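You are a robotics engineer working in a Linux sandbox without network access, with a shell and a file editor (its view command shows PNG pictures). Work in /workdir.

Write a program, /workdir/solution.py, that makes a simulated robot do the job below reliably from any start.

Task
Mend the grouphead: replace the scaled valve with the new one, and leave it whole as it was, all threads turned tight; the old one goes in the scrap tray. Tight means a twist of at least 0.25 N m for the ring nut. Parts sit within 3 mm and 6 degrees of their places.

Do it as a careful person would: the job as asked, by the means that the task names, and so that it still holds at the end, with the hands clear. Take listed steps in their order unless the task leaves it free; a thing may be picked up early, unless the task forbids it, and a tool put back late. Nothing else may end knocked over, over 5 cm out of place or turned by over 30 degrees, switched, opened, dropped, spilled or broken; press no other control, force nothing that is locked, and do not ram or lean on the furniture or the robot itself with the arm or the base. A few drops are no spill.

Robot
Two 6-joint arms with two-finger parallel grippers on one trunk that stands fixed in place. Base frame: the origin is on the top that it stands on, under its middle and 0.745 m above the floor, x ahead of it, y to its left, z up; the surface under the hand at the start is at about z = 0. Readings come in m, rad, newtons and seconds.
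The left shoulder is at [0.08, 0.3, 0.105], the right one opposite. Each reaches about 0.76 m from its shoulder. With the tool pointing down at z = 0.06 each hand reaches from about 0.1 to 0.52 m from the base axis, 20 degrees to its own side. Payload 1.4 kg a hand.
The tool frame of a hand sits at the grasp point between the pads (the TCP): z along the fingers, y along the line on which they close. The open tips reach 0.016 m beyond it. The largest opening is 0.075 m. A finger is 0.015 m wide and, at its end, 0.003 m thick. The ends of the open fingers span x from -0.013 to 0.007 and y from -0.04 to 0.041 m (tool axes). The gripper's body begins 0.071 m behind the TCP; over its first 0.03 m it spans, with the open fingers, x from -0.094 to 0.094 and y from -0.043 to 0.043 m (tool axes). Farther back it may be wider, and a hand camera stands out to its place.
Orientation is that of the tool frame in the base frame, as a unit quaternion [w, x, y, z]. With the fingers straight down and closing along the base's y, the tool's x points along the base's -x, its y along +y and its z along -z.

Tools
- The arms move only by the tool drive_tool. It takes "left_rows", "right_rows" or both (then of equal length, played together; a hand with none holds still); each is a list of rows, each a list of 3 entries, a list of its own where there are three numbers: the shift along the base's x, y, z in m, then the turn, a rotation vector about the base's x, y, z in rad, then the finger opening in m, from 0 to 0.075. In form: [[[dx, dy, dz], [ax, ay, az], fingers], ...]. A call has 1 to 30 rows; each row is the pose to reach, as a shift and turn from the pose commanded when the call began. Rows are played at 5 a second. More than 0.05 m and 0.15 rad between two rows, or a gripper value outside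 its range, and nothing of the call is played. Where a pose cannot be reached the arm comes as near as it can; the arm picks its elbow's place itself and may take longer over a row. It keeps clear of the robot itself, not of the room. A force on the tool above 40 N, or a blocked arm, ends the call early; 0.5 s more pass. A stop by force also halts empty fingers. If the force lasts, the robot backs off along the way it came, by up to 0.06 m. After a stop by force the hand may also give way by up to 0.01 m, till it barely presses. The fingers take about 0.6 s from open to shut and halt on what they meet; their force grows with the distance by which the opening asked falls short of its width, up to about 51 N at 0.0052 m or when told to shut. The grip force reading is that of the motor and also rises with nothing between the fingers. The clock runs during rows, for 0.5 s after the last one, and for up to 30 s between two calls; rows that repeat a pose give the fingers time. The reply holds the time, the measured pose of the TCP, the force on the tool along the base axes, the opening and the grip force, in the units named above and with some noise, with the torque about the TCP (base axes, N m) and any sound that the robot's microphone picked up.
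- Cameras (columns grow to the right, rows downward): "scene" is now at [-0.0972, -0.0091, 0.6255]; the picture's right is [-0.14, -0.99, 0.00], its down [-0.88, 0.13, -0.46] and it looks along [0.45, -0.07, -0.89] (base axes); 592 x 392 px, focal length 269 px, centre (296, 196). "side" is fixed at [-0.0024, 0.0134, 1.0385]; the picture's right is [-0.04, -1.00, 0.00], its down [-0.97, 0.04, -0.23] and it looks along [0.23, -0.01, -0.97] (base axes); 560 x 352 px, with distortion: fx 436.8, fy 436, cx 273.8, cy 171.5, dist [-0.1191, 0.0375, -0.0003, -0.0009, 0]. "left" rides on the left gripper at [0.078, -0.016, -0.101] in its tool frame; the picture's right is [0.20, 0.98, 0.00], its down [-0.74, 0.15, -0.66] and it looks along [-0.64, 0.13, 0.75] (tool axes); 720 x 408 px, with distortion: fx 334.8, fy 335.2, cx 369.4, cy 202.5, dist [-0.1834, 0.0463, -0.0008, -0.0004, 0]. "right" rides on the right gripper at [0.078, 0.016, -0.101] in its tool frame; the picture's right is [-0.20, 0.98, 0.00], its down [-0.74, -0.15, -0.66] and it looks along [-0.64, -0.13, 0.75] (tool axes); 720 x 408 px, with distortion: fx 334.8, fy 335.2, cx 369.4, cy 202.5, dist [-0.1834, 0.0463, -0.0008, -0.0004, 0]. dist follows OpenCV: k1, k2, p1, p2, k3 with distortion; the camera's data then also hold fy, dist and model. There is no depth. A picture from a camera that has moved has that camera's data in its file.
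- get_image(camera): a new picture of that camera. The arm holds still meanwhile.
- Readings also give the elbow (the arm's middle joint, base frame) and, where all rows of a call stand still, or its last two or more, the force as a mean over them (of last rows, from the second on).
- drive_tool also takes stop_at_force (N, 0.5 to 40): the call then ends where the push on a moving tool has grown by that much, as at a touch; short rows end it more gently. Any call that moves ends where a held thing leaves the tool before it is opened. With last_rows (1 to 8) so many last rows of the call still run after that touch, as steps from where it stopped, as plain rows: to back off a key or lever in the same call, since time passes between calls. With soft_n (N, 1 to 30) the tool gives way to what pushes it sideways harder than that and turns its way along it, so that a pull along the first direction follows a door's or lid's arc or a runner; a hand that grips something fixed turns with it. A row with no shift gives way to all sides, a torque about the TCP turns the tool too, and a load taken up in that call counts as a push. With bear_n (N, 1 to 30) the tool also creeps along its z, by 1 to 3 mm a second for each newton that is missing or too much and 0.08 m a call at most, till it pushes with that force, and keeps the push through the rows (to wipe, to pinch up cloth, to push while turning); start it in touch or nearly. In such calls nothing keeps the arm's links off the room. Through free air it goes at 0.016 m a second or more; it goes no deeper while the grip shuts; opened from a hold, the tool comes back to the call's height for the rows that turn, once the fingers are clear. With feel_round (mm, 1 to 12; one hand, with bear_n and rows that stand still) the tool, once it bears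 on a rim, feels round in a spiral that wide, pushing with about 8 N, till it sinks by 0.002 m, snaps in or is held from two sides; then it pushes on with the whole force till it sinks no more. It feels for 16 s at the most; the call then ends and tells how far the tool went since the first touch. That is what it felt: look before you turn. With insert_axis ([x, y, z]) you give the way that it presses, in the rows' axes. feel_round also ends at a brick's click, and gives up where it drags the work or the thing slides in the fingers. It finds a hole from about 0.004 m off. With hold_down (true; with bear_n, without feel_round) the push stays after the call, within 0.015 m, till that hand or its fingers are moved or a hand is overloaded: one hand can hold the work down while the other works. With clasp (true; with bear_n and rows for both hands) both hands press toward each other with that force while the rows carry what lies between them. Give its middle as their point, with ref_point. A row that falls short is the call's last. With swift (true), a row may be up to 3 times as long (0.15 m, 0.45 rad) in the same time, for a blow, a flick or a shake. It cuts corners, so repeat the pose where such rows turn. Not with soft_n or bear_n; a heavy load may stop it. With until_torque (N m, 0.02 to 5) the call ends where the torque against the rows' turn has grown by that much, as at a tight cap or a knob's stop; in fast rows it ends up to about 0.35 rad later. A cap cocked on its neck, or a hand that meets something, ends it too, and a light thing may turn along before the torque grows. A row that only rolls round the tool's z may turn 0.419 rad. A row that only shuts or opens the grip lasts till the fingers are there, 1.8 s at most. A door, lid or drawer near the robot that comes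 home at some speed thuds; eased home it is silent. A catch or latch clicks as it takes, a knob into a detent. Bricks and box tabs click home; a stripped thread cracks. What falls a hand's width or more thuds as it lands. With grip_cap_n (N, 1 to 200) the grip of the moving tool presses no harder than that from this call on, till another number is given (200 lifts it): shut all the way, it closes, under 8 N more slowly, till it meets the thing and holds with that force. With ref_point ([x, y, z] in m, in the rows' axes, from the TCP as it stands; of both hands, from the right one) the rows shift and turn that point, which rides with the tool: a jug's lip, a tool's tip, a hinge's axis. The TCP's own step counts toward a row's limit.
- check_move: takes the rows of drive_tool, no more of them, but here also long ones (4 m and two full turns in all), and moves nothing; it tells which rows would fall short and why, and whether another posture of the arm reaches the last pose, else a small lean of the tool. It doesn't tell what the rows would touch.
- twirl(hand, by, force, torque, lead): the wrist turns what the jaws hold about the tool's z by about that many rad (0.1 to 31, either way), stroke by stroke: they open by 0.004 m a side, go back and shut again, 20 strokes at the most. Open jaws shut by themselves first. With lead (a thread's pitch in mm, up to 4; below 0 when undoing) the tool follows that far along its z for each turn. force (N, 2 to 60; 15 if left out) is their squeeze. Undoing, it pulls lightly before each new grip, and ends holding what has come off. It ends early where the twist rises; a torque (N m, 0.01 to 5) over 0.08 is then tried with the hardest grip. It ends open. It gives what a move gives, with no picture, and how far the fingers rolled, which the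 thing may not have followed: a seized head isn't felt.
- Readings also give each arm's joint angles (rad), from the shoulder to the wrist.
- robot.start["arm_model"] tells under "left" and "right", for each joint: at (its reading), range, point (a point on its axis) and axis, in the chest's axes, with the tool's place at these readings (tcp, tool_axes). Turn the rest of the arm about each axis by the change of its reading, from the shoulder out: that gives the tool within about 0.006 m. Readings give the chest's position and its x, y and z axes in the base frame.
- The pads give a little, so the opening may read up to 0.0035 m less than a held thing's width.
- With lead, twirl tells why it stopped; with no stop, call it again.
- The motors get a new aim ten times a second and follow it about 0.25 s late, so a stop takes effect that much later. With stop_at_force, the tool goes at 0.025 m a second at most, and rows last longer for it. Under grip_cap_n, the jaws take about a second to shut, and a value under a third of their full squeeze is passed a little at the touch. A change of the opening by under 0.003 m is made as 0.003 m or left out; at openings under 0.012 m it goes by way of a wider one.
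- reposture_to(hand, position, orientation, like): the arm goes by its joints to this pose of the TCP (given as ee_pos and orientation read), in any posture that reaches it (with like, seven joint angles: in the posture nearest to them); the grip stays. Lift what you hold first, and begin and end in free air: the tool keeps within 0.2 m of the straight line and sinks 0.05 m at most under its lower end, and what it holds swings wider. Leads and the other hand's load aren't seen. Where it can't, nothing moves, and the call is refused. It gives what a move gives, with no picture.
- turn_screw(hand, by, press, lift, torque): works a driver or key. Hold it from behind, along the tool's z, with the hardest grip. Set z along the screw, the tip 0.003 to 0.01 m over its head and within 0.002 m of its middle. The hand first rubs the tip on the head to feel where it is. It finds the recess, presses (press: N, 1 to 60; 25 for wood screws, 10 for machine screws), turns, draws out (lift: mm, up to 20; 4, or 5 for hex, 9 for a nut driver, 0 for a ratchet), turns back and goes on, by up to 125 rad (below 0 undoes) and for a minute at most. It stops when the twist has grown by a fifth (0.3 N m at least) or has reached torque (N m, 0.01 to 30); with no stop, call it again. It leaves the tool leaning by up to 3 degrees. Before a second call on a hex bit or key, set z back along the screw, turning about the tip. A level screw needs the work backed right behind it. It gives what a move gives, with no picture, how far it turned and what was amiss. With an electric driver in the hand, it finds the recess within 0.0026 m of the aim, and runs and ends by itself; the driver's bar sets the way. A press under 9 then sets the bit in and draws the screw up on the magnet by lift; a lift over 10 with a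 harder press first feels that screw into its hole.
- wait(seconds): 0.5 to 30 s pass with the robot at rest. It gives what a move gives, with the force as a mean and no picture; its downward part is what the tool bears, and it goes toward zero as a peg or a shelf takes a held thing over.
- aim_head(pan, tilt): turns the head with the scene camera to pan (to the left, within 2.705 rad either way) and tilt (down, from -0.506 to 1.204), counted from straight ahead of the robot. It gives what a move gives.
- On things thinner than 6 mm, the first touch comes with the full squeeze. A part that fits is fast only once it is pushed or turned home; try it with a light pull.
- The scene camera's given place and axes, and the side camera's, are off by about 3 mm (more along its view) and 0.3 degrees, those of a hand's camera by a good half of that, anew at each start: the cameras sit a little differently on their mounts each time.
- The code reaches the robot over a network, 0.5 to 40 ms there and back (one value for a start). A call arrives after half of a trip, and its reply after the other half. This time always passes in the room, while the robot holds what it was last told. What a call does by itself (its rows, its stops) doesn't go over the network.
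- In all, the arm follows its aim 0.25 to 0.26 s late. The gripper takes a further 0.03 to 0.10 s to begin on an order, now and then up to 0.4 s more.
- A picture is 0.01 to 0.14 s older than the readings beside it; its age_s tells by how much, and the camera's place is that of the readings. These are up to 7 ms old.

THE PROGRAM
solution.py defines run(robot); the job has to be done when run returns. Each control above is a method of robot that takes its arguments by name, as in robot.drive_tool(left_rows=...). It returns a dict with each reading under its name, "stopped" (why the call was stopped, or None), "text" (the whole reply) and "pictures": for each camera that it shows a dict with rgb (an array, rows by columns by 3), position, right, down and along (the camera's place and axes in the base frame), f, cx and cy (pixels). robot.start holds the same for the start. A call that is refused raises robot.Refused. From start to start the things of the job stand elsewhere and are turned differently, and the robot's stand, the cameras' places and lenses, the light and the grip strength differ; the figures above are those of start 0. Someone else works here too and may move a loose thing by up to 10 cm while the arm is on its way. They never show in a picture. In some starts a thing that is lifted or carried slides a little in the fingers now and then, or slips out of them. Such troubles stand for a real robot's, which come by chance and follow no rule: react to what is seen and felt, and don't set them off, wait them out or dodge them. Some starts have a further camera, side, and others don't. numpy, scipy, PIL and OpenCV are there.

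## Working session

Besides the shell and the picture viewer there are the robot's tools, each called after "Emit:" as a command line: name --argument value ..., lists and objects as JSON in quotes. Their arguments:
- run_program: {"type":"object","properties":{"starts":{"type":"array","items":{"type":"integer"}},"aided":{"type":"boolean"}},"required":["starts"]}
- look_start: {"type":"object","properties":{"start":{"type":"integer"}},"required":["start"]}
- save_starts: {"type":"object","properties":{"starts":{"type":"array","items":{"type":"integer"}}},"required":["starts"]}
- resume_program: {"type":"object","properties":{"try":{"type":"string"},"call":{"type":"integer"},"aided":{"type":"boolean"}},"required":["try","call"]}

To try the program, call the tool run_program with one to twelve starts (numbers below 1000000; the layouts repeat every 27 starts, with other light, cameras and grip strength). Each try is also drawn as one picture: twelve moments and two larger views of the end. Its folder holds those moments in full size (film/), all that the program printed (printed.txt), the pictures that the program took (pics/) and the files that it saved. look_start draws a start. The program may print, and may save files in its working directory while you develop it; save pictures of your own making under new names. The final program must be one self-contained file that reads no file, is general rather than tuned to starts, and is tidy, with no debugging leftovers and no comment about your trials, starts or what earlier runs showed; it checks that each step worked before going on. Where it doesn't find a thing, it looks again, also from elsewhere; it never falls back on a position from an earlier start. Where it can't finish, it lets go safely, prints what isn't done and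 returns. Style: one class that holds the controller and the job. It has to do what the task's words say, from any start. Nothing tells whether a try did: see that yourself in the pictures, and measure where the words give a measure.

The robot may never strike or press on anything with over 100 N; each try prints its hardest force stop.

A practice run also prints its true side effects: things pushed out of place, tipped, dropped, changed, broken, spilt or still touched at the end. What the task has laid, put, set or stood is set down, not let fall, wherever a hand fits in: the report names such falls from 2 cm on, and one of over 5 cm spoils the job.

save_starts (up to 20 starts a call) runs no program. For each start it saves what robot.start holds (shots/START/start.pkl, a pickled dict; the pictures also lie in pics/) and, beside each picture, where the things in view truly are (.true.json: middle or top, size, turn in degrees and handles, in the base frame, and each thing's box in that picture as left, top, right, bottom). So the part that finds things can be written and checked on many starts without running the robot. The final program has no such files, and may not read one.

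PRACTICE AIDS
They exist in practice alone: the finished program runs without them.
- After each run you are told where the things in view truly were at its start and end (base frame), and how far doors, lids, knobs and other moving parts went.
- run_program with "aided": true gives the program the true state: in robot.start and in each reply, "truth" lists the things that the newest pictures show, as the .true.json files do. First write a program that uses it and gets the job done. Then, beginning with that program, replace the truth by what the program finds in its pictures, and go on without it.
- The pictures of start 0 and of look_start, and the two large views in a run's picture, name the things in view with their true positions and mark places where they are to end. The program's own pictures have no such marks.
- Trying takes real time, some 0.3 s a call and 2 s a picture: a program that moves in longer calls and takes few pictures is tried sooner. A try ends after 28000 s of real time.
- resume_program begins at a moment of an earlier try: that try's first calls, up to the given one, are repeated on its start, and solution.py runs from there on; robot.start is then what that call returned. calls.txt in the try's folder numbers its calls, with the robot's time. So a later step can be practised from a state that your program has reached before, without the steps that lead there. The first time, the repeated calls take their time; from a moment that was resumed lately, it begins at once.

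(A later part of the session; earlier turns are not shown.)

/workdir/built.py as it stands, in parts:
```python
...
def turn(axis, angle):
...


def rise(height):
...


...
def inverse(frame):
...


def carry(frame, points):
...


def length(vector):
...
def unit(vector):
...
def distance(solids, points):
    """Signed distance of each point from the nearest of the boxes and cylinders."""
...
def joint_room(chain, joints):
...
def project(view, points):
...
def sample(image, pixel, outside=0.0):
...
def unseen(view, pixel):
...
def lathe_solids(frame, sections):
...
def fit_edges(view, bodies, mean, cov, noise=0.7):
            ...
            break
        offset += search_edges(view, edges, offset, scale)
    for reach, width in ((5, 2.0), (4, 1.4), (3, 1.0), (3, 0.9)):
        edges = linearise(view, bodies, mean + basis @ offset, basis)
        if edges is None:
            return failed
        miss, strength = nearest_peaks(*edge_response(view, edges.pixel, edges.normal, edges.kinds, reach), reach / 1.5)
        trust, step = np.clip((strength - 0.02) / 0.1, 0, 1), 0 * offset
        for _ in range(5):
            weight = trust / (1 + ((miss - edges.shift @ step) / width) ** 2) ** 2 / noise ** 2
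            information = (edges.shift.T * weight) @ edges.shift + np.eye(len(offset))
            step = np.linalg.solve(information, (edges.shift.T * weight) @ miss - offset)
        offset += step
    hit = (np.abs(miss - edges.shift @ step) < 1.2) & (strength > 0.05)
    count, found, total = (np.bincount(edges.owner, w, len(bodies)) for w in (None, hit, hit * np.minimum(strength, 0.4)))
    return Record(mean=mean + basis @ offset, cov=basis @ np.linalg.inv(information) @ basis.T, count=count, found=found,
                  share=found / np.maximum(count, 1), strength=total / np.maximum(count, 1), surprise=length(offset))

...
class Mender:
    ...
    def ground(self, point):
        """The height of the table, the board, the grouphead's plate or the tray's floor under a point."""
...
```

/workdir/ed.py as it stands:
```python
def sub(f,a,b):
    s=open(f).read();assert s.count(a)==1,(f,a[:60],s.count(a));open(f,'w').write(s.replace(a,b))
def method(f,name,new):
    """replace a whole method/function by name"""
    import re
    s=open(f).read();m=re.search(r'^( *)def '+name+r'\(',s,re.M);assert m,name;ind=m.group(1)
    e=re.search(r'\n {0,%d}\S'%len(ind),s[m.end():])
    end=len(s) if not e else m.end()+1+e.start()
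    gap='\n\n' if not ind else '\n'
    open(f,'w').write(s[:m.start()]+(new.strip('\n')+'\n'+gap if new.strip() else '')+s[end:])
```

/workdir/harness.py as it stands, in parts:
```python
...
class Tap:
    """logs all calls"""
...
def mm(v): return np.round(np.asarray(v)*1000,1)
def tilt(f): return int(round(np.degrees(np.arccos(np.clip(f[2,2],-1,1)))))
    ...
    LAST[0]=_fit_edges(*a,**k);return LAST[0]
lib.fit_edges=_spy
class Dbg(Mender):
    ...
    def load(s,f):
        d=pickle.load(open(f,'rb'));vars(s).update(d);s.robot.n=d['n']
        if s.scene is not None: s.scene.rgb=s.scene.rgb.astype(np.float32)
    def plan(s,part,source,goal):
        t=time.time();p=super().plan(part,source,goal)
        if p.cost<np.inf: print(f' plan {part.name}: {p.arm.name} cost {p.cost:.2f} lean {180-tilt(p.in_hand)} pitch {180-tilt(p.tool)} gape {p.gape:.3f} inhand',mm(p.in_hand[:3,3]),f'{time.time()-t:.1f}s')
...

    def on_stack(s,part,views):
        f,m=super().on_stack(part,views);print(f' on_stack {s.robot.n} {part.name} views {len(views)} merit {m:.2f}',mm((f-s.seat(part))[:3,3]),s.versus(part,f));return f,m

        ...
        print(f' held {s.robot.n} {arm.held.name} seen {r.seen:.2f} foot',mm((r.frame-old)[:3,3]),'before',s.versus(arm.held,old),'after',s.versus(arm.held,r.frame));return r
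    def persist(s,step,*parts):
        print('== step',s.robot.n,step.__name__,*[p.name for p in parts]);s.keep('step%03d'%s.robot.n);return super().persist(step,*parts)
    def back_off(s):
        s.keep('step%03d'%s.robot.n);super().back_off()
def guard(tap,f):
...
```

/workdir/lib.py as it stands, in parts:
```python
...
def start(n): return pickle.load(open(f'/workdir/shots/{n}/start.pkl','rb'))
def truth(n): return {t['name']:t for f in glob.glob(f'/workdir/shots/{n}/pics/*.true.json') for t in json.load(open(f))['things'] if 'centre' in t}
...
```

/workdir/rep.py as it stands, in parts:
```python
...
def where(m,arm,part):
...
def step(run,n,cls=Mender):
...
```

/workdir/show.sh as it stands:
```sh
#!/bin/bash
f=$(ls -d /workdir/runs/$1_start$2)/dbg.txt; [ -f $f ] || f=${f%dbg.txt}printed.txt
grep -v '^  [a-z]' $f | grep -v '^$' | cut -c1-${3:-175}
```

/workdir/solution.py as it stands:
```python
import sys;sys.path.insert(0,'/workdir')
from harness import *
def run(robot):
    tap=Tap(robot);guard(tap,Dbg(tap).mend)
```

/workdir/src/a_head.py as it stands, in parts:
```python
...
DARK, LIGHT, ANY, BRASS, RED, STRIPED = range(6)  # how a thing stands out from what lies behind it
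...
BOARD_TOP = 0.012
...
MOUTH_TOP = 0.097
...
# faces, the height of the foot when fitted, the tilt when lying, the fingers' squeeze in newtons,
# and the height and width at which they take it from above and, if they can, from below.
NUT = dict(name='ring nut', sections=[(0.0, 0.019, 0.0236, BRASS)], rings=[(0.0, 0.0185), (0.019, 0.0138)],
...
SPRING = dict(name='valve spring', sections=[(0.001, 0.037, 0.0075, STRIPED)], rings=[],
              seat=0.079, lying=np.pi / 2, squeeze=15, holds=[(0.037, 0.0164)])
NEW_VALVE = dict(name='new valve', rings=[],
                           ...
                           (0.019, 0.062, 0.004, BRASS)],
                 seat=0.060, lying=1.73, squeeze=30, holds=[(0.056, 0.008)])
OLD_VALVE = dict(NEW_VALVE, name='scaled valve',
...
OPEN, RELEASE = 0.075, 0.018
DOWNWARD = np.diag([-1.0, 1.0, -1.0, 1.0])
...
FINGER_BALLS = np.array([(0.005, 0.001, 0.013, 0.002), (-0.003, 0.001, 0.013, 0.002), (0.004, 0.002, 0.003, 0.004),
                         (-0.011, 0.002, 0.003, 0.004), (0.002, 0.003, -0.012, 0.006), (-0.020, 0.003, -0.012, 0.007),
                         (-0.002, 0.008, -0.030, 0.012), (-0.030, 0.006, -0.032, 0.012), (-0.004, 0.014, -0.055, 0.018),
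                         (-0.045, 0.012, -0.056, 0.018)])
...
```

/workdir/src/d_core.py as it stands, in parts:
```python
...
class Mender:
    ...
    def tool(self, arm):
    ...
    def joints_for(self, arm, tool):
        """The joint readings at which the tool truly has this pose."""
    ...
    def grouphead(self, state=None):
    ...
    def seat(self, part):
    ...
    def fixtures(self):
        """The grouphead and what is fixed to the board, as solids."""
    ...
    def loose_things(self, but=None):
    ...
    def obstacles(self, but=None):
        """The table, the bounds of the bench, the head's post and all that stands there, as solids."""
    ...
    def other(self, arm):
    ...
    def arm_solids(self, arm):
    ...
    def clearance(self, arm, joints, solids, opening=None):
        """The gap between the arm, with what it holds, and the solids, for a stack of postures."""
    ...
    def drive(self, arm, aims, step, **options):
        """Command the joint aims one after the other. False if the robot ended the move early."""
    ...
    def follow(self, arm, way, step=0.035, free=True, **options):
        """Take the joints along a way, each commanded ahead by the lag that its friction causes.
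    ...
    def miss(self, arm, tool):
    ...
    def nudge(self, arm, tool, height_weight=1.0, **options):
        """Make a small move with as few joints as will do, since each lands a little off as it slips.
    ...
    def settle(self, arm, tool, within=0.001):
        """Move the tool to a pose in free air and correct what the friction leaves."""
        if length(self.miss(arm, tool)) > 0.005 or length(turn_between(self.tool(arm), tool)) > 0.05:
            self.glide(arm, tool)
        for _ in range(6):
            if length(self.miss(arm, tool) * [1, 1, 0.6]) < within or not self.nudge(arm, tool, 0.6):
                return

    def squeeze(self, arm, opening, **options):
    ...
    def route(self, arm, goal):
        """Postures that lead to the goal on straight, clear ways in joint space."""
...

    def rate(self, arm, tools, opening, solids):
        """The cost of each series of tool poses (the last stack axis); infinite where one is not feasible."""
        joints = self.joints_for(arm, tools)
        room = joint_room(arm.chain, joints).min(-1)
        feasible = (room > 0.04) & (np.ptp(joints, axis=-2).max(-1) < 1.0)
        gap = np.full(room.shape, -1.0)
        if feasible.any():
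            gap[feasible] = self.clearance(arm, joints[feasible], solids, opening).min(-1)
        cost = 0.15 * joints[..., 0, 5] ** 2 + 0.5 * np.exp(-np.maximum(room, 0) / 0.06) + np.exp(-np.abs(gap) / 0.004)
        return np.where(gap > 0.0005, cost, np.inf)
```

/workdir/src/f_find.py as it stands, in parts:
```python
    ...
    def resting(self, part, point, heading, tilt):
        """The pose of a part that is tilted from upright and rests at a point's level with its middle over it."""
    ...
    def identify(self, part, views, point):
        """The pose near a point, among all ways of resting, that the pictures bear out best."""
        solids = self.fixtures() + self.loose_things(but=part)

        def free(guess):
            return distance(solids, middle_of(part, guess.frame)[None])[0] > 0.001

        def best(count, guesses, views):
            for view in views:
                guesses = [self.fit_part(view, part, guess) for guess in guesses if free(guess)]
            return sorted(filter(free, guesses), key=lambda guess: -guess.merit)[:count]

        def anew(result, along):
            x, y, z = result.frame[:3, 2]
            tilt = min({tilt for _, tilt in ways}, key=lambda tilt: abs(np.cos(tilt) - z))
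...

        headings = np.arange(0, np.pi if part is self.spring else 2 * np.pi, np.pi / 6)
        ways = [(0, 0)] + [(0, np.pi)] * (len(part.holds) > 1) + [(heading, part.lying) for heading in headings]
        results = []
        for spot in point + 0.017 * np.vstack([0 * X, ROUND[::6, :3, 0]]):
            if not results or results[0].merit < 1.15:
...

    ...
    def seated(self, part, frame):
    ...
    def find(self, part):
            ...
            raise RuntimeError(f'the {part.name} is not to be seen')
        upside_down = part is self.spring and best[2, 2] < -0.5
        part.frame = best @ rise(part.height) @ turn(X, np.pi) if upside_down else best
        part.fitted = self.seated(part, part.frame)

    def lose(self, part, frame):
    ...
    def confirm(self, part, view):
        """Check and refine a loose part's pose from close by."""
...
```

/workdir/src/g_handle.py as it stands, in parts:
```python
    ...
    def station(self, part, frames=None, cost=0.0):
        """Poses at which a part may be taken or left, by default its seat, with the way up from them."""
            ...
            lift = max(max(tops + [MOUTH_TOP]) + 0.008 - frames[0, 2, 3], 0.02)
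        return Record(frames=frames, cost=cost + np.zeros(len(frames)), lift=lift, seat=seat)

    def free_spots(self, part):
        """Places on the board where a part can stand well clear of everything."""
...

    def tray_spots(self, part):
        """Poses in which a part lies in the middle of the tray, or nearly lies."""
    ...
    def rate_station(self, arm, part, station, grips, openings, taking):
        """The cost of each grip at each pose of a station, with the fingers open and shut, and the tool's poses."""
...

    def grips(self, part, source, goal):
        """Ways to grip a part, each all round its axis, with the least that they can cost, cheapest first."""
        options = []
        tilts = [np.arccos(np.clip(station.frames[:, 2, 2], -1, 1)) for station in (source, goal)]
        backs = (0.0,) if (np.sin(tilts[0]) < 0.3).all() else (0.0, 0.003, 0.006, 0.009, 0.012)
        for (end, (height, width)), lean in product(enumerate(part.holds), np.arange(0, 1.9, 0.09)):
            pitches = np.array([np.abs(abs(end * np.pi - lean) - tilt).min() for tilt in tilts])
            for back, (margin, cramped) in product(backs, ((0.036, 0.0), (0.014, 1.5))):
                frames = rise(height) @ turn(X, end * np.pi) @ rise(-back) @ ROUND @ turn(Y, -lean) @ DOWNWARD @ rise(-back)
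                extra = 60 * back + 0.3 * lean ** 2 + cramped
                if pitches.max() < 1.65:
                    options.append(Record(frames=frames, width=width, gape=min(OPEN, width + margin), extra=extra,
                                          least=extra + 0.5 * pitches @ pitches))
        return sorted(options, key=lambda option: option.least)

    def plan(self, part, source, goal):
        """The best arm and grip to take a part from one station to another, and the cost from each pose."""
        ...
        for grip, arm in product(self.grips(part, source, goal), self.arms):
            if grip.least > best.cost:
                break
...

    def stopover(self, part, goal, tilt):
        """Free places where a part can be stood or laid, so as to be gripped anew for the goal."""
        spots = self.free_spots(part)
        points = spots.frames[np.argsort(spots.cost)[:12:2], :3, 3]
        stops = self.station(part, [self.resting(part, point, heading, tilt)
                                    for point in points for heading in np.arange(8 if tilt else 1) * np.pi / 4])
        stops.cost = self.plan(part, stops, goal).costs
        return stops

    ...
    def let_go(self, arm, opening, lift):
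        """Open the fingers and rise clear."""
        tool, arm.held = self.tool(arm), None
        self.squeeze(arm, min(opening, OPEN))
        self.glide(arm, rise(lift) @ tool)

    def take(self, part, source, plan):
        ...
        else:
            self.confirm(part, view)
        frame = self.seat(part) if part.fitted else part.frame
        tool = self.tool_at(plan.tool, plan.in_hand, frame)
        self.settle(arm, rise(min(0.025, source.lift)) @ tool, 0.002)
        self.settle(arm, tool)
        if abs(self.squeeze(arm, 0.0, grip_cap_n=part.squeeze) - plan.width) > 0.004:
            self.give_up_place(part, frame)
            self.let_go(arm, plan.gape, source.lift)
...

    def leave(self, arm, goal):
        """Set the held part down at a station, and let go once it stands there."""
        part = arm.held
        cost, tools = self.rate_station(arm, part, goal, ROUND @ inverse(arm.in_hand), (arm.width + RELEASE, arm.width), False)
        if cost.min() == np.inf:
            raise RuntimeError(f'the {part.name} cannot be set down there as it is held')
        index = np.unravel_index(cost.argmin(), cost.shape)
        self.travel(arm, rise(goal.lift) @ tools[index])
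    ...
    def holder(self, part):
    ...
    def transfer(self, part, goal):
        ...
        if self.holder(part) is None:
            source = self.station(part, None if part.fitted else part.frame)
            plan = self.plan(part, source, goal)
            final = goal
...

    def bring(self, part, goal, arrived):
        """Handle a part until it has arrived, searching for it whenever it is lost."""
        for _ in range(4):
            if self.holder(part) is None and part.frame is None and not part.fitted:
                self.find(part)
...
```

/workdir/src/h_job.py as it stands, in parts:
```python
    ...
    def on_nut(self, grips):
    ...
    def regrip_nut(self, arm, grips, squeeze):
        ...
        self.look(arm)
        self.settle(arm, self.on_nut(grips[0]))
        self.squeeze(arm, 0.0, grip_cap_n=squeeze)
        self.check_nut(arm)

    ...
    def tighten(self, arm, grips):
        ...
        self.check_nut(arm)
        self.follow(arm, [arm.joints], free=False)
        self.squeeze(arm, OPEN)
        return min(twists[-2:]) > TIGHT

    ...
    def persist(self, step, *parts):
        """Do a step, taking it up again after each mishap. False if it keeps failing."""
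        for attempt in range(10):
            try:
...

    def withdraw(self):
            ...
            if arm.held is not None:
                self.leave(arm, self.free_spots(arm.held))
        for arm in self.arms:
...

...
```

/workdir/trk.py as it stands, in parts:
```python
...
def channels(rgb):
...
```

```bash
cd /workdir; cat > t.py <<'E'
from ed import *
sub('src/a_head.py',"holds=[(0.056, 0.008)]","holds=[(0.058, 0.008)]")
sub('src/a_head.py',"holds=[(0.037, 0.0164)]","holds=[(0.038, 0.0164)]")
f='src/d_core.py'
method(f,'squeeze','''
    def relax(self, arm):
        """Command the joints so that they lean on neither side of their friction, and nothing jolts them on."""
        self.drive(arm, [arm.joints + arm.lag.mean(0)], 0.02)

    def squeeze(self, arm, opening, **options):
        """Set the fingers and return the opening that they reach."""
        arm.opening = opening
        self.drive(arm, [arm.aim], 1.0, **options)
        return self.reading[arm.name + '_opening']
''')
sub(f,"""            if length(self.miss(arm, tool) * [1, 1, 0.6]) < within or not self.nudge(arm, tool, 0.6):
                return
""","""            if length(self.miss(arm, tool) * [1, 1, 0.6]) < within or not self.nudge(arm, tool, 0.6):
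                break
""")
method(f,'rate','''
    def rate(self, arm, tools, opening, solids):
        """The cost of each series of tool poses (the last stack axis); infinite where one is not feasible.

        Margins that were planned with may be used up once a part is in the hand.
        """
        least_room, least_gap = (0.05, 0.0005) if arm.held is None else (0.015, -0.003)
        joints = self.joints_for(arm, tools)
        room = joint_room(arm.chain, joints).min(-1)
        feasible = (room > least_room) & (np.ptp(joints, axis=-2).max(-1) < 1.0)
        gap = np.full(room.shape, -1.0)
        if feasible.any():
            gap[feasible] = self.clearance(arm, joints[feasible], solids, opening).min(-1)
        cost = 0.15 * joints[..., 0, 5] ** 2 + 0.5 * np.exp(-np.maximum(room, 0) / 0.06) + np.exp(-np.maximum(gap, -0.01) / 0.004)
        return np.where(gap > least_gap, cost, np.inf)
''')
f='src/g_handle.py'
method(f,'free_spots','''
    def free_spots(self, part, tilt=0.0):
        """Places on the board or beside it where a part can stand, or lie in any direction, clear of everything."""
        across = np.r_[np.arange(-0.2, 0.21, 0.04), -0.31, 0.31]
        spots = carry(self.board, np.array(list(product(np.arange(-0.095, 0.07, 0.04), across, [0.0]))))
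        spots[:, 2] = [self.ground(spot) for spot in spots]
        gap = distance(self.fixtures() + self.loose_things(but=part), spots + 0.01 * Z)
        cost = 2 * np.exp(-(gap - 0.04) / 0.015) + (spots[:, 2] < BOARD_TOP)
        chosen = []
        for i in np.argsort(cost):
            apart = not tilt or all(length(spots[i] - spots[j]) > 0.1 for j in chosen)
            chosen += [i] * bool(gap[i] > 0.035 and spots[i, 2] <= BOARD_TOP and apart)
        ways = list(product(chosen, np.arange(8 if tilt else 1) * np.pi / 4))
        return self.station(part, [self.resting(part, spots[i], heading, tilt) for i, heading in ways], [cost[i] for i, _ in ways])
''')
sub(f,"cost=cost + np.zeros(len(frames))","cost=np.zeros(len(frames)) + cost")
method(f,'grips','''
    def grips(self, part, source, goal):
        """Ways to grip a part, each all round its axis, with the least that they can cost, cheapest first."""
        options, leans = [], np.r_[0.09, 0.18, 0.27, np.arange(0.36, 2.7, 0.13)]
        tilts = [np.arccos(np.clip(station.frames[:, 2, 2], -1, 1)) for station in (source, goal)]
        backs = (0.0,) if (np.sin(tilts[0]) < 0.3).all() else (0.0, 0.004, 0.007, 0.010, 0.013)
        for (end, (height, width)), lean in product(enumerate(part.holds), np.r_[0, leans, -leans]):
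            pitches = np.array([np.abs(abs(end * np.pi - abs(lean)) - tilt).min() for tilt in tilts])
            for back, (margin, cramped) in product(backs, ((0.036, 0.0), (0.014, 1.5))):
                frames = rise(height) @ turn(X, end * np.pi) @ rise(-back) @ ROUND @ turn(Y, -lean) @ DOWNWARD @ rise(-back)
                extra = 60 * back + 0.3 * lean ** 2 + cramped
                if pitches.max() < 1.65:
                    options.append(Record(frames=frames, width=width, gape=min(OPEN, width + margin), extra=extra,
                                          least=extra + 0.5 * pitches @ pitches))
        return sorted(options, key=lambda option: option.least)
''')
method(f,'stopover','''
    def stopover(self, part, goal, tilt):
        """Free places where a part can be stood or laid, so as to be gripped anew for the goal."""
        stops = self.free_spots(part, tilt)
        stops.cost = self.plan(part, stops, goal).costs
        return stops
''')
sub(f,"""            if grip.least > best.cost:""","""            if grip.least + source.cost.min() + goal.cost.min() >= best.cost:""")
sub(f,"""        self.settle(arm, tool)
        if abs(""","""        self.settle(arm, tool)
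        self.relax(arm)
        if abs(""")
sub(f,"""        tool, arm.held = self.tool(arm), None
""","""        self.relax(arm)
        tool, arm.held = self.tool(arm), None
""")
sub(f,"""    def leave(self, arm, goal):
        \"\"\"Set the held part down at a station, and let go once it stands there.\"\"\"
        part = arm.held
        cost, tools = self.rate_station(arm, part, goal, ROUND @ inverse(arm.in_hand), (arm.width + RELEASE, arm.width), False)
        if cost.min() == np.inf:
            raise RuntimeError(f'the {part.name} cannot be set down there as it is held')
""","""    def leave(self, arm, *goals):
        \"\"\"Set the held part down at a station, or on a free place if its grip allows no more, and let go.\"\"\"
        part = arm.held
        for goal in (*goals, self.free_spots(part), self.free_spots(part, part.lying)):
            cost, tools = self.rate_station(arm, part, goal, ROUND @ inverse(arm.in_hand), (arm.width + RELEASE, arm.width), False)
            if cost.min() < np.inf:
                break
        else:
            raise RuntimeError(f'the {part.name} cannot be set down as it is held')
""")
sub(f,"""        for _ in range(4):
            if self.holder(part) is None and part.frame""","""        for _ in range(5):
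            if self.holder(part) is None and part.frame""")
f='src/h_job.py'
sub(f,"self.leave(arm, self.free_spots(arm.held))","self.leave(arm)")
sub(f,"""        self.settle(arm, self.on_nut(grips[0]))
""","""        self.settle(arm, self.on_nut(grips[0]))
        self.relax(arm)
""")
sub(f,"""        self.follow(arm, [arm.joints], free=False)
""","""        self.relax(arm)
""")
sub(f,"""        for attempt in range(10):""","""        for attempt in range(ATTEMPTS):""")
sub('src/a_head.py',"BENCH =","ATTEMPTS = 8\nBENCH =")
f='src/f_find.py'
sub(f,"""        results = []
        for height in""","""        if part is self.spring and any(map(self.shows_coils, views)):
            return self.seat(part), 1.0
        results = []
        for height in""")
sub(f,"""    def on_stack(""","""    def shows_coils(self, view):
        \"\"\"Whether the spring's coils are seen round the valve's stem.\"\"\"
        axis = carry(self.grouphead(), np.linspace(MOUTH_TOP, MOUTH_TOP + 0.013, 30)[:, None] * Z)
        pixel = project(view, axis + 0.007 * unit((view.frame[:3, 3] - axis) * [1, 1, 0]))
        return (sample(view.channels[STRIPED], pixel) * ~unseen(view, pixel)).mean() < -0.3

    def on_stack(""")
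sub('harness.py',"lib.fit_edges=_spy","lib.fit_edges=_spy;lib.ATTEMPTS=4")
E
python t.py; cat > t.py <<'E'
from rep import *
for S,n,n0 in((5,146,122),(2,142,119)):
  m=step((20,S),n,Dbg);p=m.new_valve;p.frame=step((20,S),n0).new_valve.frame
  src=m.station(p,p.frame);final=m.station(p)
  plan=m.plan(p,src,final)
  for t in (0,p.lying):
    goal=m.stopover(p,final,t);print(len(goal.cost),np.isfinite(goal.cost).sum());plan=m.plan(p,src,goal)
E
python t.py
```

```text
 plan new valve none 1.2s
 plan new valve: left cost 0.90 lean 10 pitch 10 gape 0.044 inhand [10.4  0.  57.1] 0.6s
12 12
 plan new valve none 1.7s
 plan new valve: left cost 3.82 lean 65 pitch 34 gape 0.044 inhand [40.9  0.  31.8] 6.1s
48 17
 plan new valve none 3.4s
 plan new valve none 1.3s
 plan new valve: left cost 0.89 lean 5 pitch 5 gape 0.044 inhand [ 5.2  0.  57.8] 0.9s
12 12
 plan new valve none 1.2s
 plan new valve: left cost 3.74 lean 58 pitch 41 gape 0.044 inhand [38.1  0.  36.9] 6.3s
48 18
 plan new valve: left cost 8.21 lean 132 pitch 17 gape 0.044 inhand [-33.3   0.  -17.3] 3.3s
```

```bash
cd /workdir; cat > t.py <<'E'
from rep import *
for S,n,n0 in((5,146,122),):
  m=step((20,S),n);p=m.new_valve;p.frame=step((20,S),n0).new_valve.frame
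  src=m.station(p,p.frame);solids=m.obstacles(but=p);print(truth(5)['grouphead leaflet'],m.leaflet)
  for arm in m.arms[1:]:
    for lean in (1.8,2.1,2.4,2.7,-0.9,-1.2,-1.5,-1.8):
      for along,back in ((0.045,0.013),(0.035,0.011),(0.025,0.010)):
        fr=rise(along)@ROUND@turn(Y,-lean)@DOWNWARD@rise(-back)
        tools=p.frame@fr;ok=(np.abs(tools[:,2,1])<0.1)&(tools[:,2,2]<0.1)
        for t in tools[ok]:
          J=m.joints_for(arm,np.array([t,rise(0.04)@t]));room=joint_room(arm.chain,J)
          g=np.array([m.clearance(arm,J,[s],0.022).min() for s in solids]);o=np.argsort(g)[:2]
          print(arm.name,lean,along,'pitch',180-tilt(t),'room',room.round(2),J[0].round(2),'gap',mm(g[o]),o)
E
python t.py | cut -c1-400; python - <<'E'
from lib import *
for n in range(27):
    T=truth(n);v=T.get('new valve');b=T['white parts board']['centre'];l=T['grouphead leaflet']['centre']
    if v: print(n,'board',b[:2],'valve rel',np.round(np.array(v['centre'])-[b[0]+0.015,b[1],0],3),'tilt',v.get('tilt'),'leaflet',np.round(np.array(l[:2])-[b[0]+0.015,b[1]],3))
    else: print(n,'none')
E
```

```text
{'name': 'grouphead leaflet', 'centre': [0.553, 0.143, 0.133], 'size': [0.42, 0.193, 0.265], 'yaw': -87.0, 'tilt': 0, 'foot_top_z': [0.0, 0.265], 'box': [-6, 116, 430, 436]} [[ 0.9996 -0.0277  0.      0.4574]
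 [ 0.0277  0.9996  0.      0.1351]
 [ 0.      0.      1.      0.    ]
 [ 0.      0.      0.      1.    ]]
right 1.8 0.045 pitch 6 room [0.46 0.31] [0.45 0.74 1.21 1.07 1.59 0.9 ] gap [-24.8   3.3] [5 0]
right 1.8 0.035 pitch 6 room [0.48 0.34] [0.47 0.72 1.26 1.05 1.59 0.92] gap [-29.2   2.6] [5 0]
right 1.8 0.025 pitch 6 room [0.5  0.35] [0.48 0.69 1.3  1.04 1.59 0.93] gap [-22.6   2.9] [5 0]
right 2.1 0.045 pitch 23 room [0.75 0.61] [0.55 0.56 1.52 0.78 1.85 0.97] gap [-4.2  1.9] [5 0]
right 2.1 0.035 pitch 23 room [0.76 0.61] [0.57 0.55 1.54 0.78 1.85 0.99] gap [1.3 2.7] [0 5]
right 2.1 0.025 pitch 23 room [0.76 0.61] [0.59 0.53 1.57 0.78 1.86 1.01] gap [1.7 9.5] [0 4]
right 2.4 0.045 pitch 40 room [0.97 0.88] [0.66 0.46 1.75 0.52 2.13 1.01] gap [-2.3 -1.3] [4 5]
right 2.4 0.035 pitch 40 room [0.97 0.87] [0.68 0.45 1.77 0.52 2.14 1.03] gap [-2.5  0.4] [4 0]
right 2.4 0.025 pitch 40 room [0.96 0.85] [0.71 0.44 1.78 0.54 2.15 1.05] gap [-2. -0.] [4 6]
right 2.7 0.045 pitch 57 room [0.68 0.68] [0.77 0.44 1.95 0.21 2.43 0.99] gap [-37.4 -34.6] [4 0]
right 2.7 0.035 pitch 57 room [0.67 0.67] [0.79 0.43 1.95 0.24 2.44 1.02] gap [-37.6 -34.4] [4 0]
right 2.7 0.025 pitch 57 room [0.66 0.66] [0.82 0.43 1.96 0.27 2.45 1.05] gap [-38.4 -33.6] [4 0]
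right -0.9 0.045 pitch 46 room [-1.23 -1.3 ] [ 0.34  1.95 -0.99  2.76  0.98 -2.54] gap [-48.6 -20. ] [0 4]
right -0.9 0.035 pitch 46 room [-1.22 -1.3 ] [ 0.35  1.94 -0.99  2.76  0.97 -2.52] gap [-47.6 -24.1] [0 4]
right -0.9 0.025 pitch 46 room [-1.22 -1.29] [ 0.37  1.94 -0.99  2.76  0.96 -2.51] gap [-46.4 -28.2] [0 4]
right -1.2 0.045 pitch 29 room [-0.29 -0.29] [ 0.41  0.98  0.81  1.63  1.14 -2.35] gap [-28.    1.4] [5 0]
right -1.2 0.035 pitch 29 room [-0.27 -0.27] [ 0.43  0.93  0.9   1.58  1.13 -2.33] gap [-19.6   0.9] [5 0]
right -1.2 0.025 pitch 29 room [-0.25 -0.25] [ 0.45  0.89  0.98  1.54  1.13 -2.31] gap [-11.2   1.4] [5 0]
right -1.5 0.045 pitch 12 room [-0.13 -0.13] [ 0.51  0.71  1.26  1.23  1.35 -2.19] gap [-3.3  2.8] [5 0]
right -1.5 0.035 pitch 12 room [-0.11 -0.11] [ 0.53  0.69  1.3   1.21  1.35 -2.17] gap [2.1 3.1] [0 5]
right -1.5 0.025 pitch 12 room [-0.09 -0.09] [ 0.55  0.66  1.34  1.19  1.34 -2.15] gap [2.5 8.1] [0 4]
right -1.8 0.045 pitch 6 room [-0.01 -0.01] [ 0.62  0.56  1.55  0.93  1.6  -2.07] gap [-2.3  3.5] [5 0]
right -1.8 0.035 pitch 6 room [0.01 0.01] [ 0.64  0.54  1.58  0.92  1.6  -2.05] gap [2.8 3.2] [0 5]
right -1.8 0.025 pitch 6 room [0.03 0.03] [ 0.66  0.53  1.6   0.91  1.6  -2.03] gap [3.1 5. ] [0 4]
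0 board [0.285, 0.125] valve rel [ 0.001 -0.204  0.043] tilt 0 leaflet [0.232 0.04 ]
1 board [0.335, 0.175] valve rel [ 0.05  -0.225  0.043] tilt 0 leaflet [0.273 0.141]
2 board [0.285, 0.125] valve rel [ 0.11  -0.175  0.017] tilt 115 leaflet [0.244 0.095]
3 board [0.285, 0.075] valve rel [0.094 0.017 0.043] tilt 0 leaflet [0.271 0.087]
4 board [0.285, 0.025] valve rel [ 0.075 -0.215  0.043] tilt 0 leaflet [0.249 0.16 ]
5 board [0.285, 0.075] valve rel [ 0.138 -0.154  0.009] tilt 99 leaflet [0.253 0.068]
6 board [0.285, 0.075] valve rel [ 0.025 -0.116  0.043] tilt 0 leaflet [0.239 0.161]
7 board [0.335, 0.125] valve rel [ 0.034 -0.175  0.043] tilt 0 leaflet [0.252 0.09 ]
8 board [0.335, 0.125] valve rel [ 0.065 -0.11   0.043] tilt 0 leaflet [0.261 0.133]
9 board [0.285, 0.125] valve rel [ 0.089 -0.113  0.043] tilt 0 leaflet [ 0.241 -0.005]
10 board [0.335, 0.025] valve rel [ 0.008 -0.125  0.043] tilt 0 leaflet [0.252 0.061]
11 board [0.285, 0.075] valve rel [ 0.081 -0.227  0.043] tilt 0 leaflet [0.244 0.168]
12 board [0.335, 0.125] valve rel [ 0.09  -0.22   0.043] tilt 0 leaflet [0.24  0.034]
13 board [0.335, 0.125] valve rel [ 0.098 -0.076  0.043] tilt 0 leaflet [0.244 0.012]
14 board [0.285, 0.075] valve rel [ 0.024 -0.144  0.043] tilt 0 leaflet [0.263 0.046]
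15 board [0.335, 0.125] valve rel [ 0.065 -0.201  0.043] tilt 0 leaflet [0.252 0.154]
16 board [0.335, 0.125] valve rel [ 0.007 -0.217  0.043] tilt 0 leaflet [ 0.243 -0.007]
17 board [0.335, 0.125] valve rel [ 0.091 -0.215  0.043] tilt 0 leaflet [0.244 0.087]
18 board [0.285, 0.075] valve rel [ 0.114 -0.172  0.031] tilt 0 leaflet [0.249 0.117]
19 board [0.285, 0.075] valve rel [ 0.088 -0.166  0.043] tilt 0 leaflet [0.248 0.121]
20 board [0.335, 0.025] valve rel [ 0.03  -0.234  0.043] tilt 0 leaflet [0.258 0.011]
21 board [0.335, 0.125] valve rel [ 0.03  -0.319  0.009] tilt 99 leaflet [0.258 0.107]
22 board [0.335, 0.125] valve rel [ 0.042 -0.233  0.043] tilt 0 leaflet [0.231 0.145]
23 board [0.335, -0.025] valve rel [ 0.017 -0.201  0.043] tilt 0 leaflet [0.249 0.09 ]
24 board [0.285, 0.075] valve rel [ 0.06  -0.142  0.021] tilt 99 leaflet [0.231 0.037]
25 board [0.285, 0.075] valve rel [ 0.111 -0.216  0.017] tilt 115 leaflet [0.231 0.143]
26 board [0.285, 0.025] valve rel [-0.049 -0.346  0.009] tilt 99 leaflet [0.25  0.071]
```

```bash
cd /workdir; cat > t.py <<'E'
from ed import *
sub('src/a_head.py',"holds=[(0.058, 0.008)]","holds=[(0.058, 0.008), (0.046, 0.008), (0.036, 0.008)]")
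sub('src/a_head.py',"holds=[(0.038, 0.0164)]","holds=[(0.038, 0.0164), (0.027, 0.0164)]")
sub('src/a_head.py',"# and the height and width at which they take it from above and, if they can, from below.","# and the heights and widths at which they may take it, the best first.")
f='src/g_handle.py'
method(f,'grips','''
    def grips(self, part, source, goal):
        """Ways to grip a part, each all round its axis, with the least that they can cost, cheapest first."""
        options, leans = [], np.r_[0.09, 0.18, 0.27, np.arange(0.36, np.pi, 0.126)]
        tilts = [np.arccos(np.clip(station.frames[:, 2, 2], -1, 1)) for station in (source, goal)]
        backs = (0.0,) if (np.sin(tilts[0]) < 0.3).all() else (0.0, 0.005, 0.009, 0.0125)
        for (rank, (height, width)), lean, back in product(enumerate(part.holds), np.r_[0, leans, -leans], backs):
            pitches = np.array([np.abs(abs(lean) - tilt).min() for tilt in tilts])
            inward = 0.008 * np.sin(lean) ** 4 * np.sign(part.height / 2 - height)
            frame = turn(Y, -lean) @ DOWNWARD @ rise(-back)
            wider = lathe_solids(rise(-height - inward), [shape for shape in part.sections if shape[2] > width / 2 + 0.001])
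            gaps = distance(wider, carry(frame, FINGER_BALLS[:, :3] + width / 2 * Y)) - FINGER_BALLS[:, 3]
            if pitches.max() < 1.65 and gaps.min() > 0.002:
                for margin, cramped in ((0.036, 0.0), (0.014, 1.5)):
                    extra = 0.6 * rank + 60 * back + 0.4 * np.sin(lean) ** 2 + 0.05 * lean ** 2 + cramped
                    options.append(Record(frames=rise(height + inward) @ ROUND @ frame, width=width, extra=extra,
                                          gape=min(OPEN, width + margin), least=extra + 0.5 * pitches @ pitches))
        return sorted(options, key=lambda option: option.least)
''')
sub(f,"""            source = self.station(part, None if part.fitted else part.frame)
""","""            ends = [np.eye(4)] + [rise(part.height) @ turn(X, np.pi)] * (part is self.spring)
            source = self.station(part, None if part.fitted else part.frame @ np.array(ends))
""")
sub(f,"""            self.confirm(part, view)
""","""            part.frame = plan.tool @ plan.in_hand
            self.confirm(part, view)
""")
f='src/f_find.py'
sub(f,"(len(part.holds) > 1)","(part in (self.nut, self.cover))")
sub(f,"""        upside_down = part is self.spring and best[2, 2] < -0.5
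        part.frame = best @ rise(part.height) @ turn(X, np.pi) if upside_down else best
        part.fitted = self.seated(part, part.frame)
""","""        part.frame, part.fitted = best, self.seated(part, best)
""")
sub(f,"(part in (self.nut, self.cover))","(part is self.nut or part is self.cover)")
E
python t.py; cat > t.py <<'E'
from rep import *
for S,n,n0 in((5,146,122),(2,142,119)):
  m=step((20,S),n,Dbg);p=m.new_valve;p.frame=step((20,S),n0).new_valve.frame
  src=m.station(p,p.frame);final=m.station(p)
  plan=m.plan(p,src,final)
  for t in (0,p.lying):
    goal=m.stopover(p,final,t);print(len(goal.cost),np.isfinite(goal.cost).sum());plan=m.plan(p,src,goal)
m=step((20,10),94,Dbg)
for p in m.parts[:3]:
    m.plan(p,m.station(p),m.free_spots(p));p.fitted=False
p=m.old_valve;m.plan(p,m.station(p),m.tray_spots(p))
E
python t.py
```

```text
 plan new valve none 4.2s
 plan new valve: left cost 0.91 lean 10 pitch 10 gape 0.044 inhand [10.4  0.  57.1] 0.9s
12 12
 plan new valve none 3.5s
 plan new valve: left cost 3.61 lean 71 pitch 28 gape 0.044 inhand [48.8  0.  29.2] 8.9s
48 19
 plan new valve none 5.4s
 plan new valve none 2.4s
 plan new valve: left cost 0.89 lean 5 pitch 5 gape 0.044 inhand [ 5.2  0.  57.8] 0.9s
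12 12
 plan new valve none 2.7s
 plan new valve: left cost 3.65 lean 71 pitch 28 gape 0.044 inhand [48.8  0.  29.2] 9.9s
48 26
 plan new valve: right cost 6.56 lean 122 pitch 6 gape 0.044 inhand [ 45.8   0.  -15.8] 2.9s
 plan ring nut: left cost 0.64 lean 15 pitch 15 gape 0.075 inhand [ 5.3 -0.  19.2] 1.3s
 plan valve cover: left cost 0.34 lean 15 pitch 15 gape 0.061 inhand [10.4 -0.  37.5] 0.8s
 plan valve spring: left cost 0.47 lean 15 pitch 15 gape 0.052 inhand [10.1 -0.  36.6] 0.8s
 plan scaled valve: left cost 1.34 lean 35 pitch 35 gape 0.044 inhand [-32.8  -0.   46.8] 2.3s
```

```bash
cd /workdir; python - <<'E'
from ed import *
sub('src/a_head.py',"(0.046, 0.008), (0.036, 0.008)]","(0.046, 0.008), (0.008, 0.022), (0.036, 0.008)]")
sub('src/g_handle.py',"gaps.min() > 0.002:","gaps.min() > 0.0005:")
E
python t.py | head -14
```

```text
 plan new valve none 5.2s
 plan new valve: left cost 0.91 lean 10 pitch 10 gape 0.044 inhand [10.4  0.  57.1] 0.9s
12 12
 plan new valve none 5.5s
 plan new valve: left cost 3.61 lean 71 pitch 28 gape 0.044 inhand [48.8  0.  29.2] 11.2s
48 19
 plan new valve: left cost 8.17 lean 129 pitch 31 gape 0.044 inhand [25.7  0.  -8.3] 8.7s
 plan new valve none 3.6s
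 plan new valve: left cost 0.89 lean 5 pitch 5 gape 0.044 inhand [ 5.2  0.  57.8] 0.9s
12 12
 plan new valve none 3.9s
 plan new valve: left cost 3.65 lean 71 pitch 28 gape 0.044 inhand [48.8  0.  29.2] 12.3s
48 26
 plan new valve: right cost 6.56 lean 122 pitch 6 gape 0.044 inhand [ 45.8   0.  -15.8] 5.4s
```

```bash
cd /workdir; python - <<'E'
from ed import *
sub('harness.py',"""        if s.scene is not None: s.scene.rgb=s.scene.rgb.astype(np.float32)
""","""        if s.scene is not None: s.scene.rgb=s.scene.rgb.astype(np.float32)
        for p,spec in zip(s.parts,(NUT,COVER,SPRING,OLD_VALVE,NEW_VALVE)): vars(p).update(spec)
""")
sub('harness.py',"""    def persist(s,step,*parts):
""","""    skip=0
    def persist(s,step,*parts):
        if s.skip>0: s.skip-=1;return True
""")
open('harness.py','a').write('''
def play(robot,resume={},cls=Dbg):
    """resume: start -> (run, call, steps to skip)"""
    S=int(os.getcwd().split('start')[-1].split('_')[0])
    if S in resume:
        robot.start=start(S);tap=Tap(robot);m=cls(tap);run,n,skip=resume[S]
        m.load(glob.glob(f'/workdir/runs/{run:03d}_start{S}*/step{n:03d}.pkl')[0]);m.skip=skip;tap.log+=[('skipped',{},{})]*n
    else: tap=Tap(robot);m=cls(tap)
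    guard(tap,m.mend)
''')
open('solution.py','w').write('''import sys;sys.path.insert(0,'/workdir')
from harness import *
def run(robot): play(robot,{5:(20,122,5),2:(20,119,5),3:(20,155,6),10:(20,195,7),20:(20,171,7),0:(20,186,7)})
''')
E
head -3 runs/020_start5/calls.txt; sed -n 121,124p runs/020_start5/calls.txt
```

```text
1 3.3 s reposture_to
2 4.8 s drive_tool
3 5.5 s reposture_to
121 244.9 s drive_tool
122 246.6 s drive_tool
123 250.2 s drive_tool
124 252.5 s drive_tool
```

Emit:
resume_program --try "runs/020_start5" --call 122 --aided true

```text
start 5: the program ran to its end; ended at 711 s after 261 calls; force stops 0; side effects: none; picture: runs/021_start5/film.png
truly, at the start (base frame, m): new valve middle [0.438, -0.079, 0.009], turned 60.0 degrees; valve cover middle [0.3, 0.075, 0.108], turned -90.0 degrees; ring nut middle [0.3, 0.075, 0.096], turned -90.0 degrees; scrap tray top [0.23, -0.09, 0.016], turned 90.0 degrees; grouphead leaflet middle [0.553, 0.143, 0.133], turned -87.0 degrees; spare grouphead middle [0.278, 0.075, 0.055], turned -90.0 degrees; white parts board middle [0.285, 0.075, 0.014], turned -90.0 degrees; scrap tray middle [0.23, -0.09, 0.023], turned -90.0 degrees
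truly, at the end (base frame, m): new valve middle [0.3, 0.075, 0.091], turned 84.0 degrees; valve cover middle [0.3, 0.075, 0.108], turned -91.0 degrees; ring nut middle [0.3, 0.075, 0.096], turned 76.0 degrees; scaled valve middle [0.229, -0.09, 0.025], turned 37.0 degrees; scrap tray top [0.23, -0.09, 0.016], turned 90.0 degrees; scrap tray middle [0.23, -0.09, 0.023], turned -90.0 degrees; spare grouphead middle [0.277, 0.075, 0.055], turned -90.0 degrees; white parts board middle [0.285, 0.075, 0.014], turned -90.0 degrees; grouphead leaflet middle [0.553, 0.143, 0.133], turned -87.0 degrees
Mishap: no clear way for the left arm
The grouphead is mended.
```

```bash
cd /workdir; ls runs | tail -2; ./show.sh 021 5 160
```

```text
020_start5
021_start5
== step 122 scrap scaled valve
 plan scaled valve: left cost 1.27 lean 35 pitch 35 gape 0.044 inhand [-32.8  -0.   46.8] 2.8s
 held 134 scaled valve seen 0.70 foot [-0.1  0.4  0.6] before err [ 2.1 -2.1 -0.4] tilt 74/74 after err [ 2.  -1.8  0.3] tilt 73/74
 lower 137 scaled valve n=2 miss [ 0.8 -3.4  0.9] F [0.6, 1.9, 1.2]
 near 146 scaled valve [234.2 -97.1  31.2] merit 1.31 [229.8 -93.9  26.5] err [-0.4  0.   1.5] tilt 100/99 36s
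== step 146 put_in new valve
 plan new valve none 6.2s
 plan new valve: left cost 0.90 lean 10 pitch 10 gape 0.044 inhand [10.4  0.  57.1] 0.8s
 plan new valve none 6.3s
 plan new valve: left cost 3.57 lean 71 pitch 28 gape 0.044 inhand [48.8  0.  29.2] 10.0s
 plan new valve: left cost 8.19 lean 129 pitch 31 gape 0.044 inhand [25.7  0.  -8.3] 8.2s
 confirm 150 new valve 61/95 moved [ 0.8 -0.7  0.3] before err [ 2.2  0.8 -1.2] tilt 98/99 after err [ 3.   0.1 -0.8] tilt 98/99
Mishap: no clear way for the left arm
 held 160 new valve seen 0.50 foot [2.2 0.7 1.8] before err [ 1.9 -0.2 -1.8] tilt 98/99 after err [ 4.   0.3 -0.1] tilt 98/99
 lower 164 new valve n=2 miss [ 0.2  0.3 -0.2] F [-0.3, -0.8, 5.9]
 plan new valve none 6.6s
 plan new valve: left cost 0.89 lean 10 pitch 10 gape 0.044 inhand [10.4  0.  57.1] 0.7s
 plan new valve none 6.8s
 plan new valve: left cost 3.55 lean 71 pitch 28 gape 0.044 inhand [48.8  0.  29.2] 10.6s
 plan new valve: left cost 6.05 lean 93 pitch 6 gape 0.044 inhand [50.  0. 10.] 5.7s
 confirm 169 new valve 91/106 moved [-4.7  2.4 -0.6] before err [ 4.2 -2.7 -0. ] tilt 99/99 after err [-0.5 -0.3 -0.6] tilt 99/99
 held 177 new valve seen 0.69 foot [-0.2 -0.9 -0.9] before err [0.8 0.9 0.9] tilt 99/99 after err [ 0.6 -0.   0.3] tilt 98/99
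 lower 180 new valve n=2 miss [-1.7  1.2  0.1] F [-4.1, 2.8, 8.7]
 plan new valve: left cost 2.87 lean 64 pitch 35 gape 0.044 inhand [47.4  0.  35.7] 4.3s
 confirm 185 new valve 98/117 moved [2.4 0.4 0.1] before err [-1.7  0.2 -0. ] tilt 99/99 after err [0.7 0.6 0. ] tilt 100/99
 held 200 new valve seen 0.84 foot [ 1.4 -0.9  0.1] before err [ 3.  -1.9  0.1] tilt 1/1 after err [ 3.6 -2.   0.1] tilt 2/1
 lower 213 new valve n=9 miss [ 2.5 -1.8  0.6] F [-1.8, 1.0, 1.5]
 on_stack 218 new valve views 1 merit 0.91 [ 0.1  0.1 -0.1] err [ 0.2  0.1 -0.1] tilt 0/0
== step 218 put_in valve spring
 plan valve spring: left cost 0.52 lean 10 pitch 10 gape 0.052 inhand [ 6.8  0.  37.4] 0.3s
 confirm 221 valve spring 54/60 moved [-0.4 -0.4  0.3] before err [ 1.1  0.1 -0. ] tilt 0/0 after err [ 0.6 -0.3  0.3] tilt 1/0
 held 231 valve spring seen 0.53 foot [ 0.3 -0.2  0.1] before err [0.3 0.7 1. ] tilt 0/0 after err [0.4 0.7 1.1] tilt 1/0
 lower 245 valve spring n=9 miss [ 1.  -1.1  0.4] F [2.5, -2.2, 4.6]
 on_stack 250 valve spring views 1 merit 1.00 [0. 0. 0.] err [0.3 1.7 0. ] tilt 0/0
== step 250 put_in valve cover
 plan valve cover: left cost 0.29 lean 10 pitch 10 gape 0.061 inhand [ 7.   0.  38.4] 0.3s
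 confirm 253 valve cover 128/160 moved [ 0.1 -0.4  0.3] before err [1.5 0.2 0. ] tilt 0/0 after err [ 1.6 -0.2  0.3] tilt 0/0
 held 265 valve cover seen 0.70 foot [-0.1  0.1  1.1] before err [0.3 0.7 0.5] tilt 0/1 after err [0.1 0.8 1.6] tilt 1/1
 lower 280 valve cover n=8 miss [-0.4 -0.2  2.2] F [3.1, -2.3, 3.9]
 on_stack 285 valve cover views 1 merit 1.13 [ 1.4 -0.3  2.1] err [0.8 1.2 2.1] tilt 2/0
== step 285 put_in ring nut
 plan ring nut: left cost 0.57 lean 10 pitch 10 gape 0.075 inhand [ 3.6  0.  19.7] 0.4s
 confirm 288 ring nut 124/137 moved [ 0.3 -0.7 -0. ] before err [ 0.5  0.6 -0.5] tilt 0/0 after err [ 0.8 -0.1 -0.5] tilt 0/0
 held 299 ring nut seen 0.83 foot [0.1 0.4 1.2] before err [0.5 0.4 0.1] tilt 0/0 after err [0.5 0.8 1.3] tilt 0/0
 lower 308 ring nut n=7 miss [ 0.1 -0.2  0.3] F [1.8, -0.9, 5.1]
 on_stack 313 ring nut views 1 merit 0.98 [0.1 0.5 0.5] err [0.3 1.1 0.4] tilt 0/0
== step 313 screw_down
   !! 363 drive_tool ['stopped in row 8 (left hand): the torque grew by the amount asked; the commanded pose is now the measured one']
 tighten True loos 0.3 [-0.03, 0.04, -0.02, -0.02, 0.21, 0.38, 0.37, 0.41, 0.52, 0.63, 0.63, 0.0, 0.06]
== step 381 withdraw
The grouphead is mended.
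```

```bash
cd /workdir; ls -l --time-style=full-iso runs/021_start5/step* runs/021_start5/film.png runs/021_start5/log.pkl runs/021_start5/solution.py| awk '{print $7,$9}' | cut -c1-8,19-; for s in 0 3 10; do ls -l --time-style=full-iso runs/020_start$s/step* runs/020_start$s/log.pkl | awk '{print substr($7,1,8),substr($9,length($9)-6,3)}' | tr '\n' ' '; echo; done; sed -n '/step 146/,/Mishap/p' runs/021_start5/dbg.txt | tail -5; nproc; uptime
```

```text
00:00:00 runs/021_start5/film.png
14:18:38 runs/021_start5/log.pkl
13:47:44 runs/021_start5/solution.py
13:57:26 runs/021_start5/step122.pkl
13:59:01 runs/021_start5/step146.pkl
14:00:43 runs/021_start5/step157.pkl
14:05:31 runs/021_start5/step218.pkl
14:07:02 runs/021_start5/step250.pkl
14:08:49 runs/021_start5/step285.pkl
14:10:26 runs/021_start5/step313.pkl
14:18:27 runs/021_start5/step381.pkl
13:34:06 log 12:17:32 000 12:18:49 019 12:25:55 087 12:26:40 101 12:27:28 117 12:28:11 132 12:29:21 156 12:30:36 186 12:38:43 281 12:44:38 338 12:50:26 391 12:56:42 444 13:02:46 497 13:09:00 550 13:15:08 603 13:21:26 658 13:27:46 711 13:33:50 764 
12:29:45 log 12:16:57 000 12:18:31 020 12:24:59 079 12:25:50 099 12:26:32 115 12:27:19 130 12:28:39 155 12:29:13 164 
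12:32:09 log 12:16:56 000 12:18:13 019 12:25:28 094 12:26:31 115 12:27:20 130 12:28:11 145 12:29:26 168 12:31:10 195 12:31:36 205 
  look 150 left ok=False found [27.  0.] [1. 0.] jump [ 1.1  2.6 -1.3] [ 0.6 -0.  -0.1] head [ 0.   0.1 -0.1]
 confirm 150 new valve 61/95 moved [ 0.8 -0.7  0.3] before err [ 2.2  0.8 -1.2] tilt 98/99 after err [ 3.   0.1 -0.8] tilt 98/99
  settle 152 n=2 miss [ 0.9 -0.  -1.2]
  settle 154 n=2 miss [-0.4 -0.3  0.2]
Mishap: no clear way for the left arm
2
 14:20:05 up  6:06,  0 users,  load average: 0.03, 0.06, 0.08
```

```bash
cd /workdir; cat > t.py <<'E'
from rep import *
m=step((21,5),157,Dbg);p=m.new_valve;arm=m.arms[0];print(arm.joints,mm(m.tool(arm)[:3,3]))
arm.held=None;p.frame=step((21,5),146).new_valve.frame
goal=m.stopover(p,m.station(p),p.lying);arm.held=p;p.frame=None
cost,tools=m.rate_station(arm,p,goal,ROUND@inverse(arm.in_hand),(arm.width+RELEASE,arm.width),False)
i=np.unravel_index(cost.argmin(),cost.shape);t=rise(goal.lift)@tools[i];J=m.joints_for(arm,t);print(cost.min(),J,mm(t[:3,3]))
solids=m.obstacles()+m.arm_solids(m.other(arm))
for j in (arm.joints,J):
    g=np.array([m.clearance(arm,j,[s]) for s in solids]);o=np.argsort(g)[:3];print(o,mm(g[o]),len(solids))
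t0=time.time();print(m.route(arm,J),time.time()-t0)
E
python t.py 2>&1 | tail
```

```text
4.227568416295603 [1.31   0.9058 0.819  1.0167 1.778  0.5378] [ 204.6 -237.5   62. ]
[5 4 7] [13.6 26.3 31.5] 35
[32 33  3] [-43.1   0.4  12.6] 35
Traceback (most recent call last):
  File "/workdir/t.py", line 10, in <module>
    t0=time.time();print(m.route(arm,J),time.time()-t0)
                         ~~~~~~~^^^^^^^
  File "built", line 767, in route
    raise RuntimeError(f'no clear way for the {arm.name} arm')
RuntimeError: no clear way for the left arm
```

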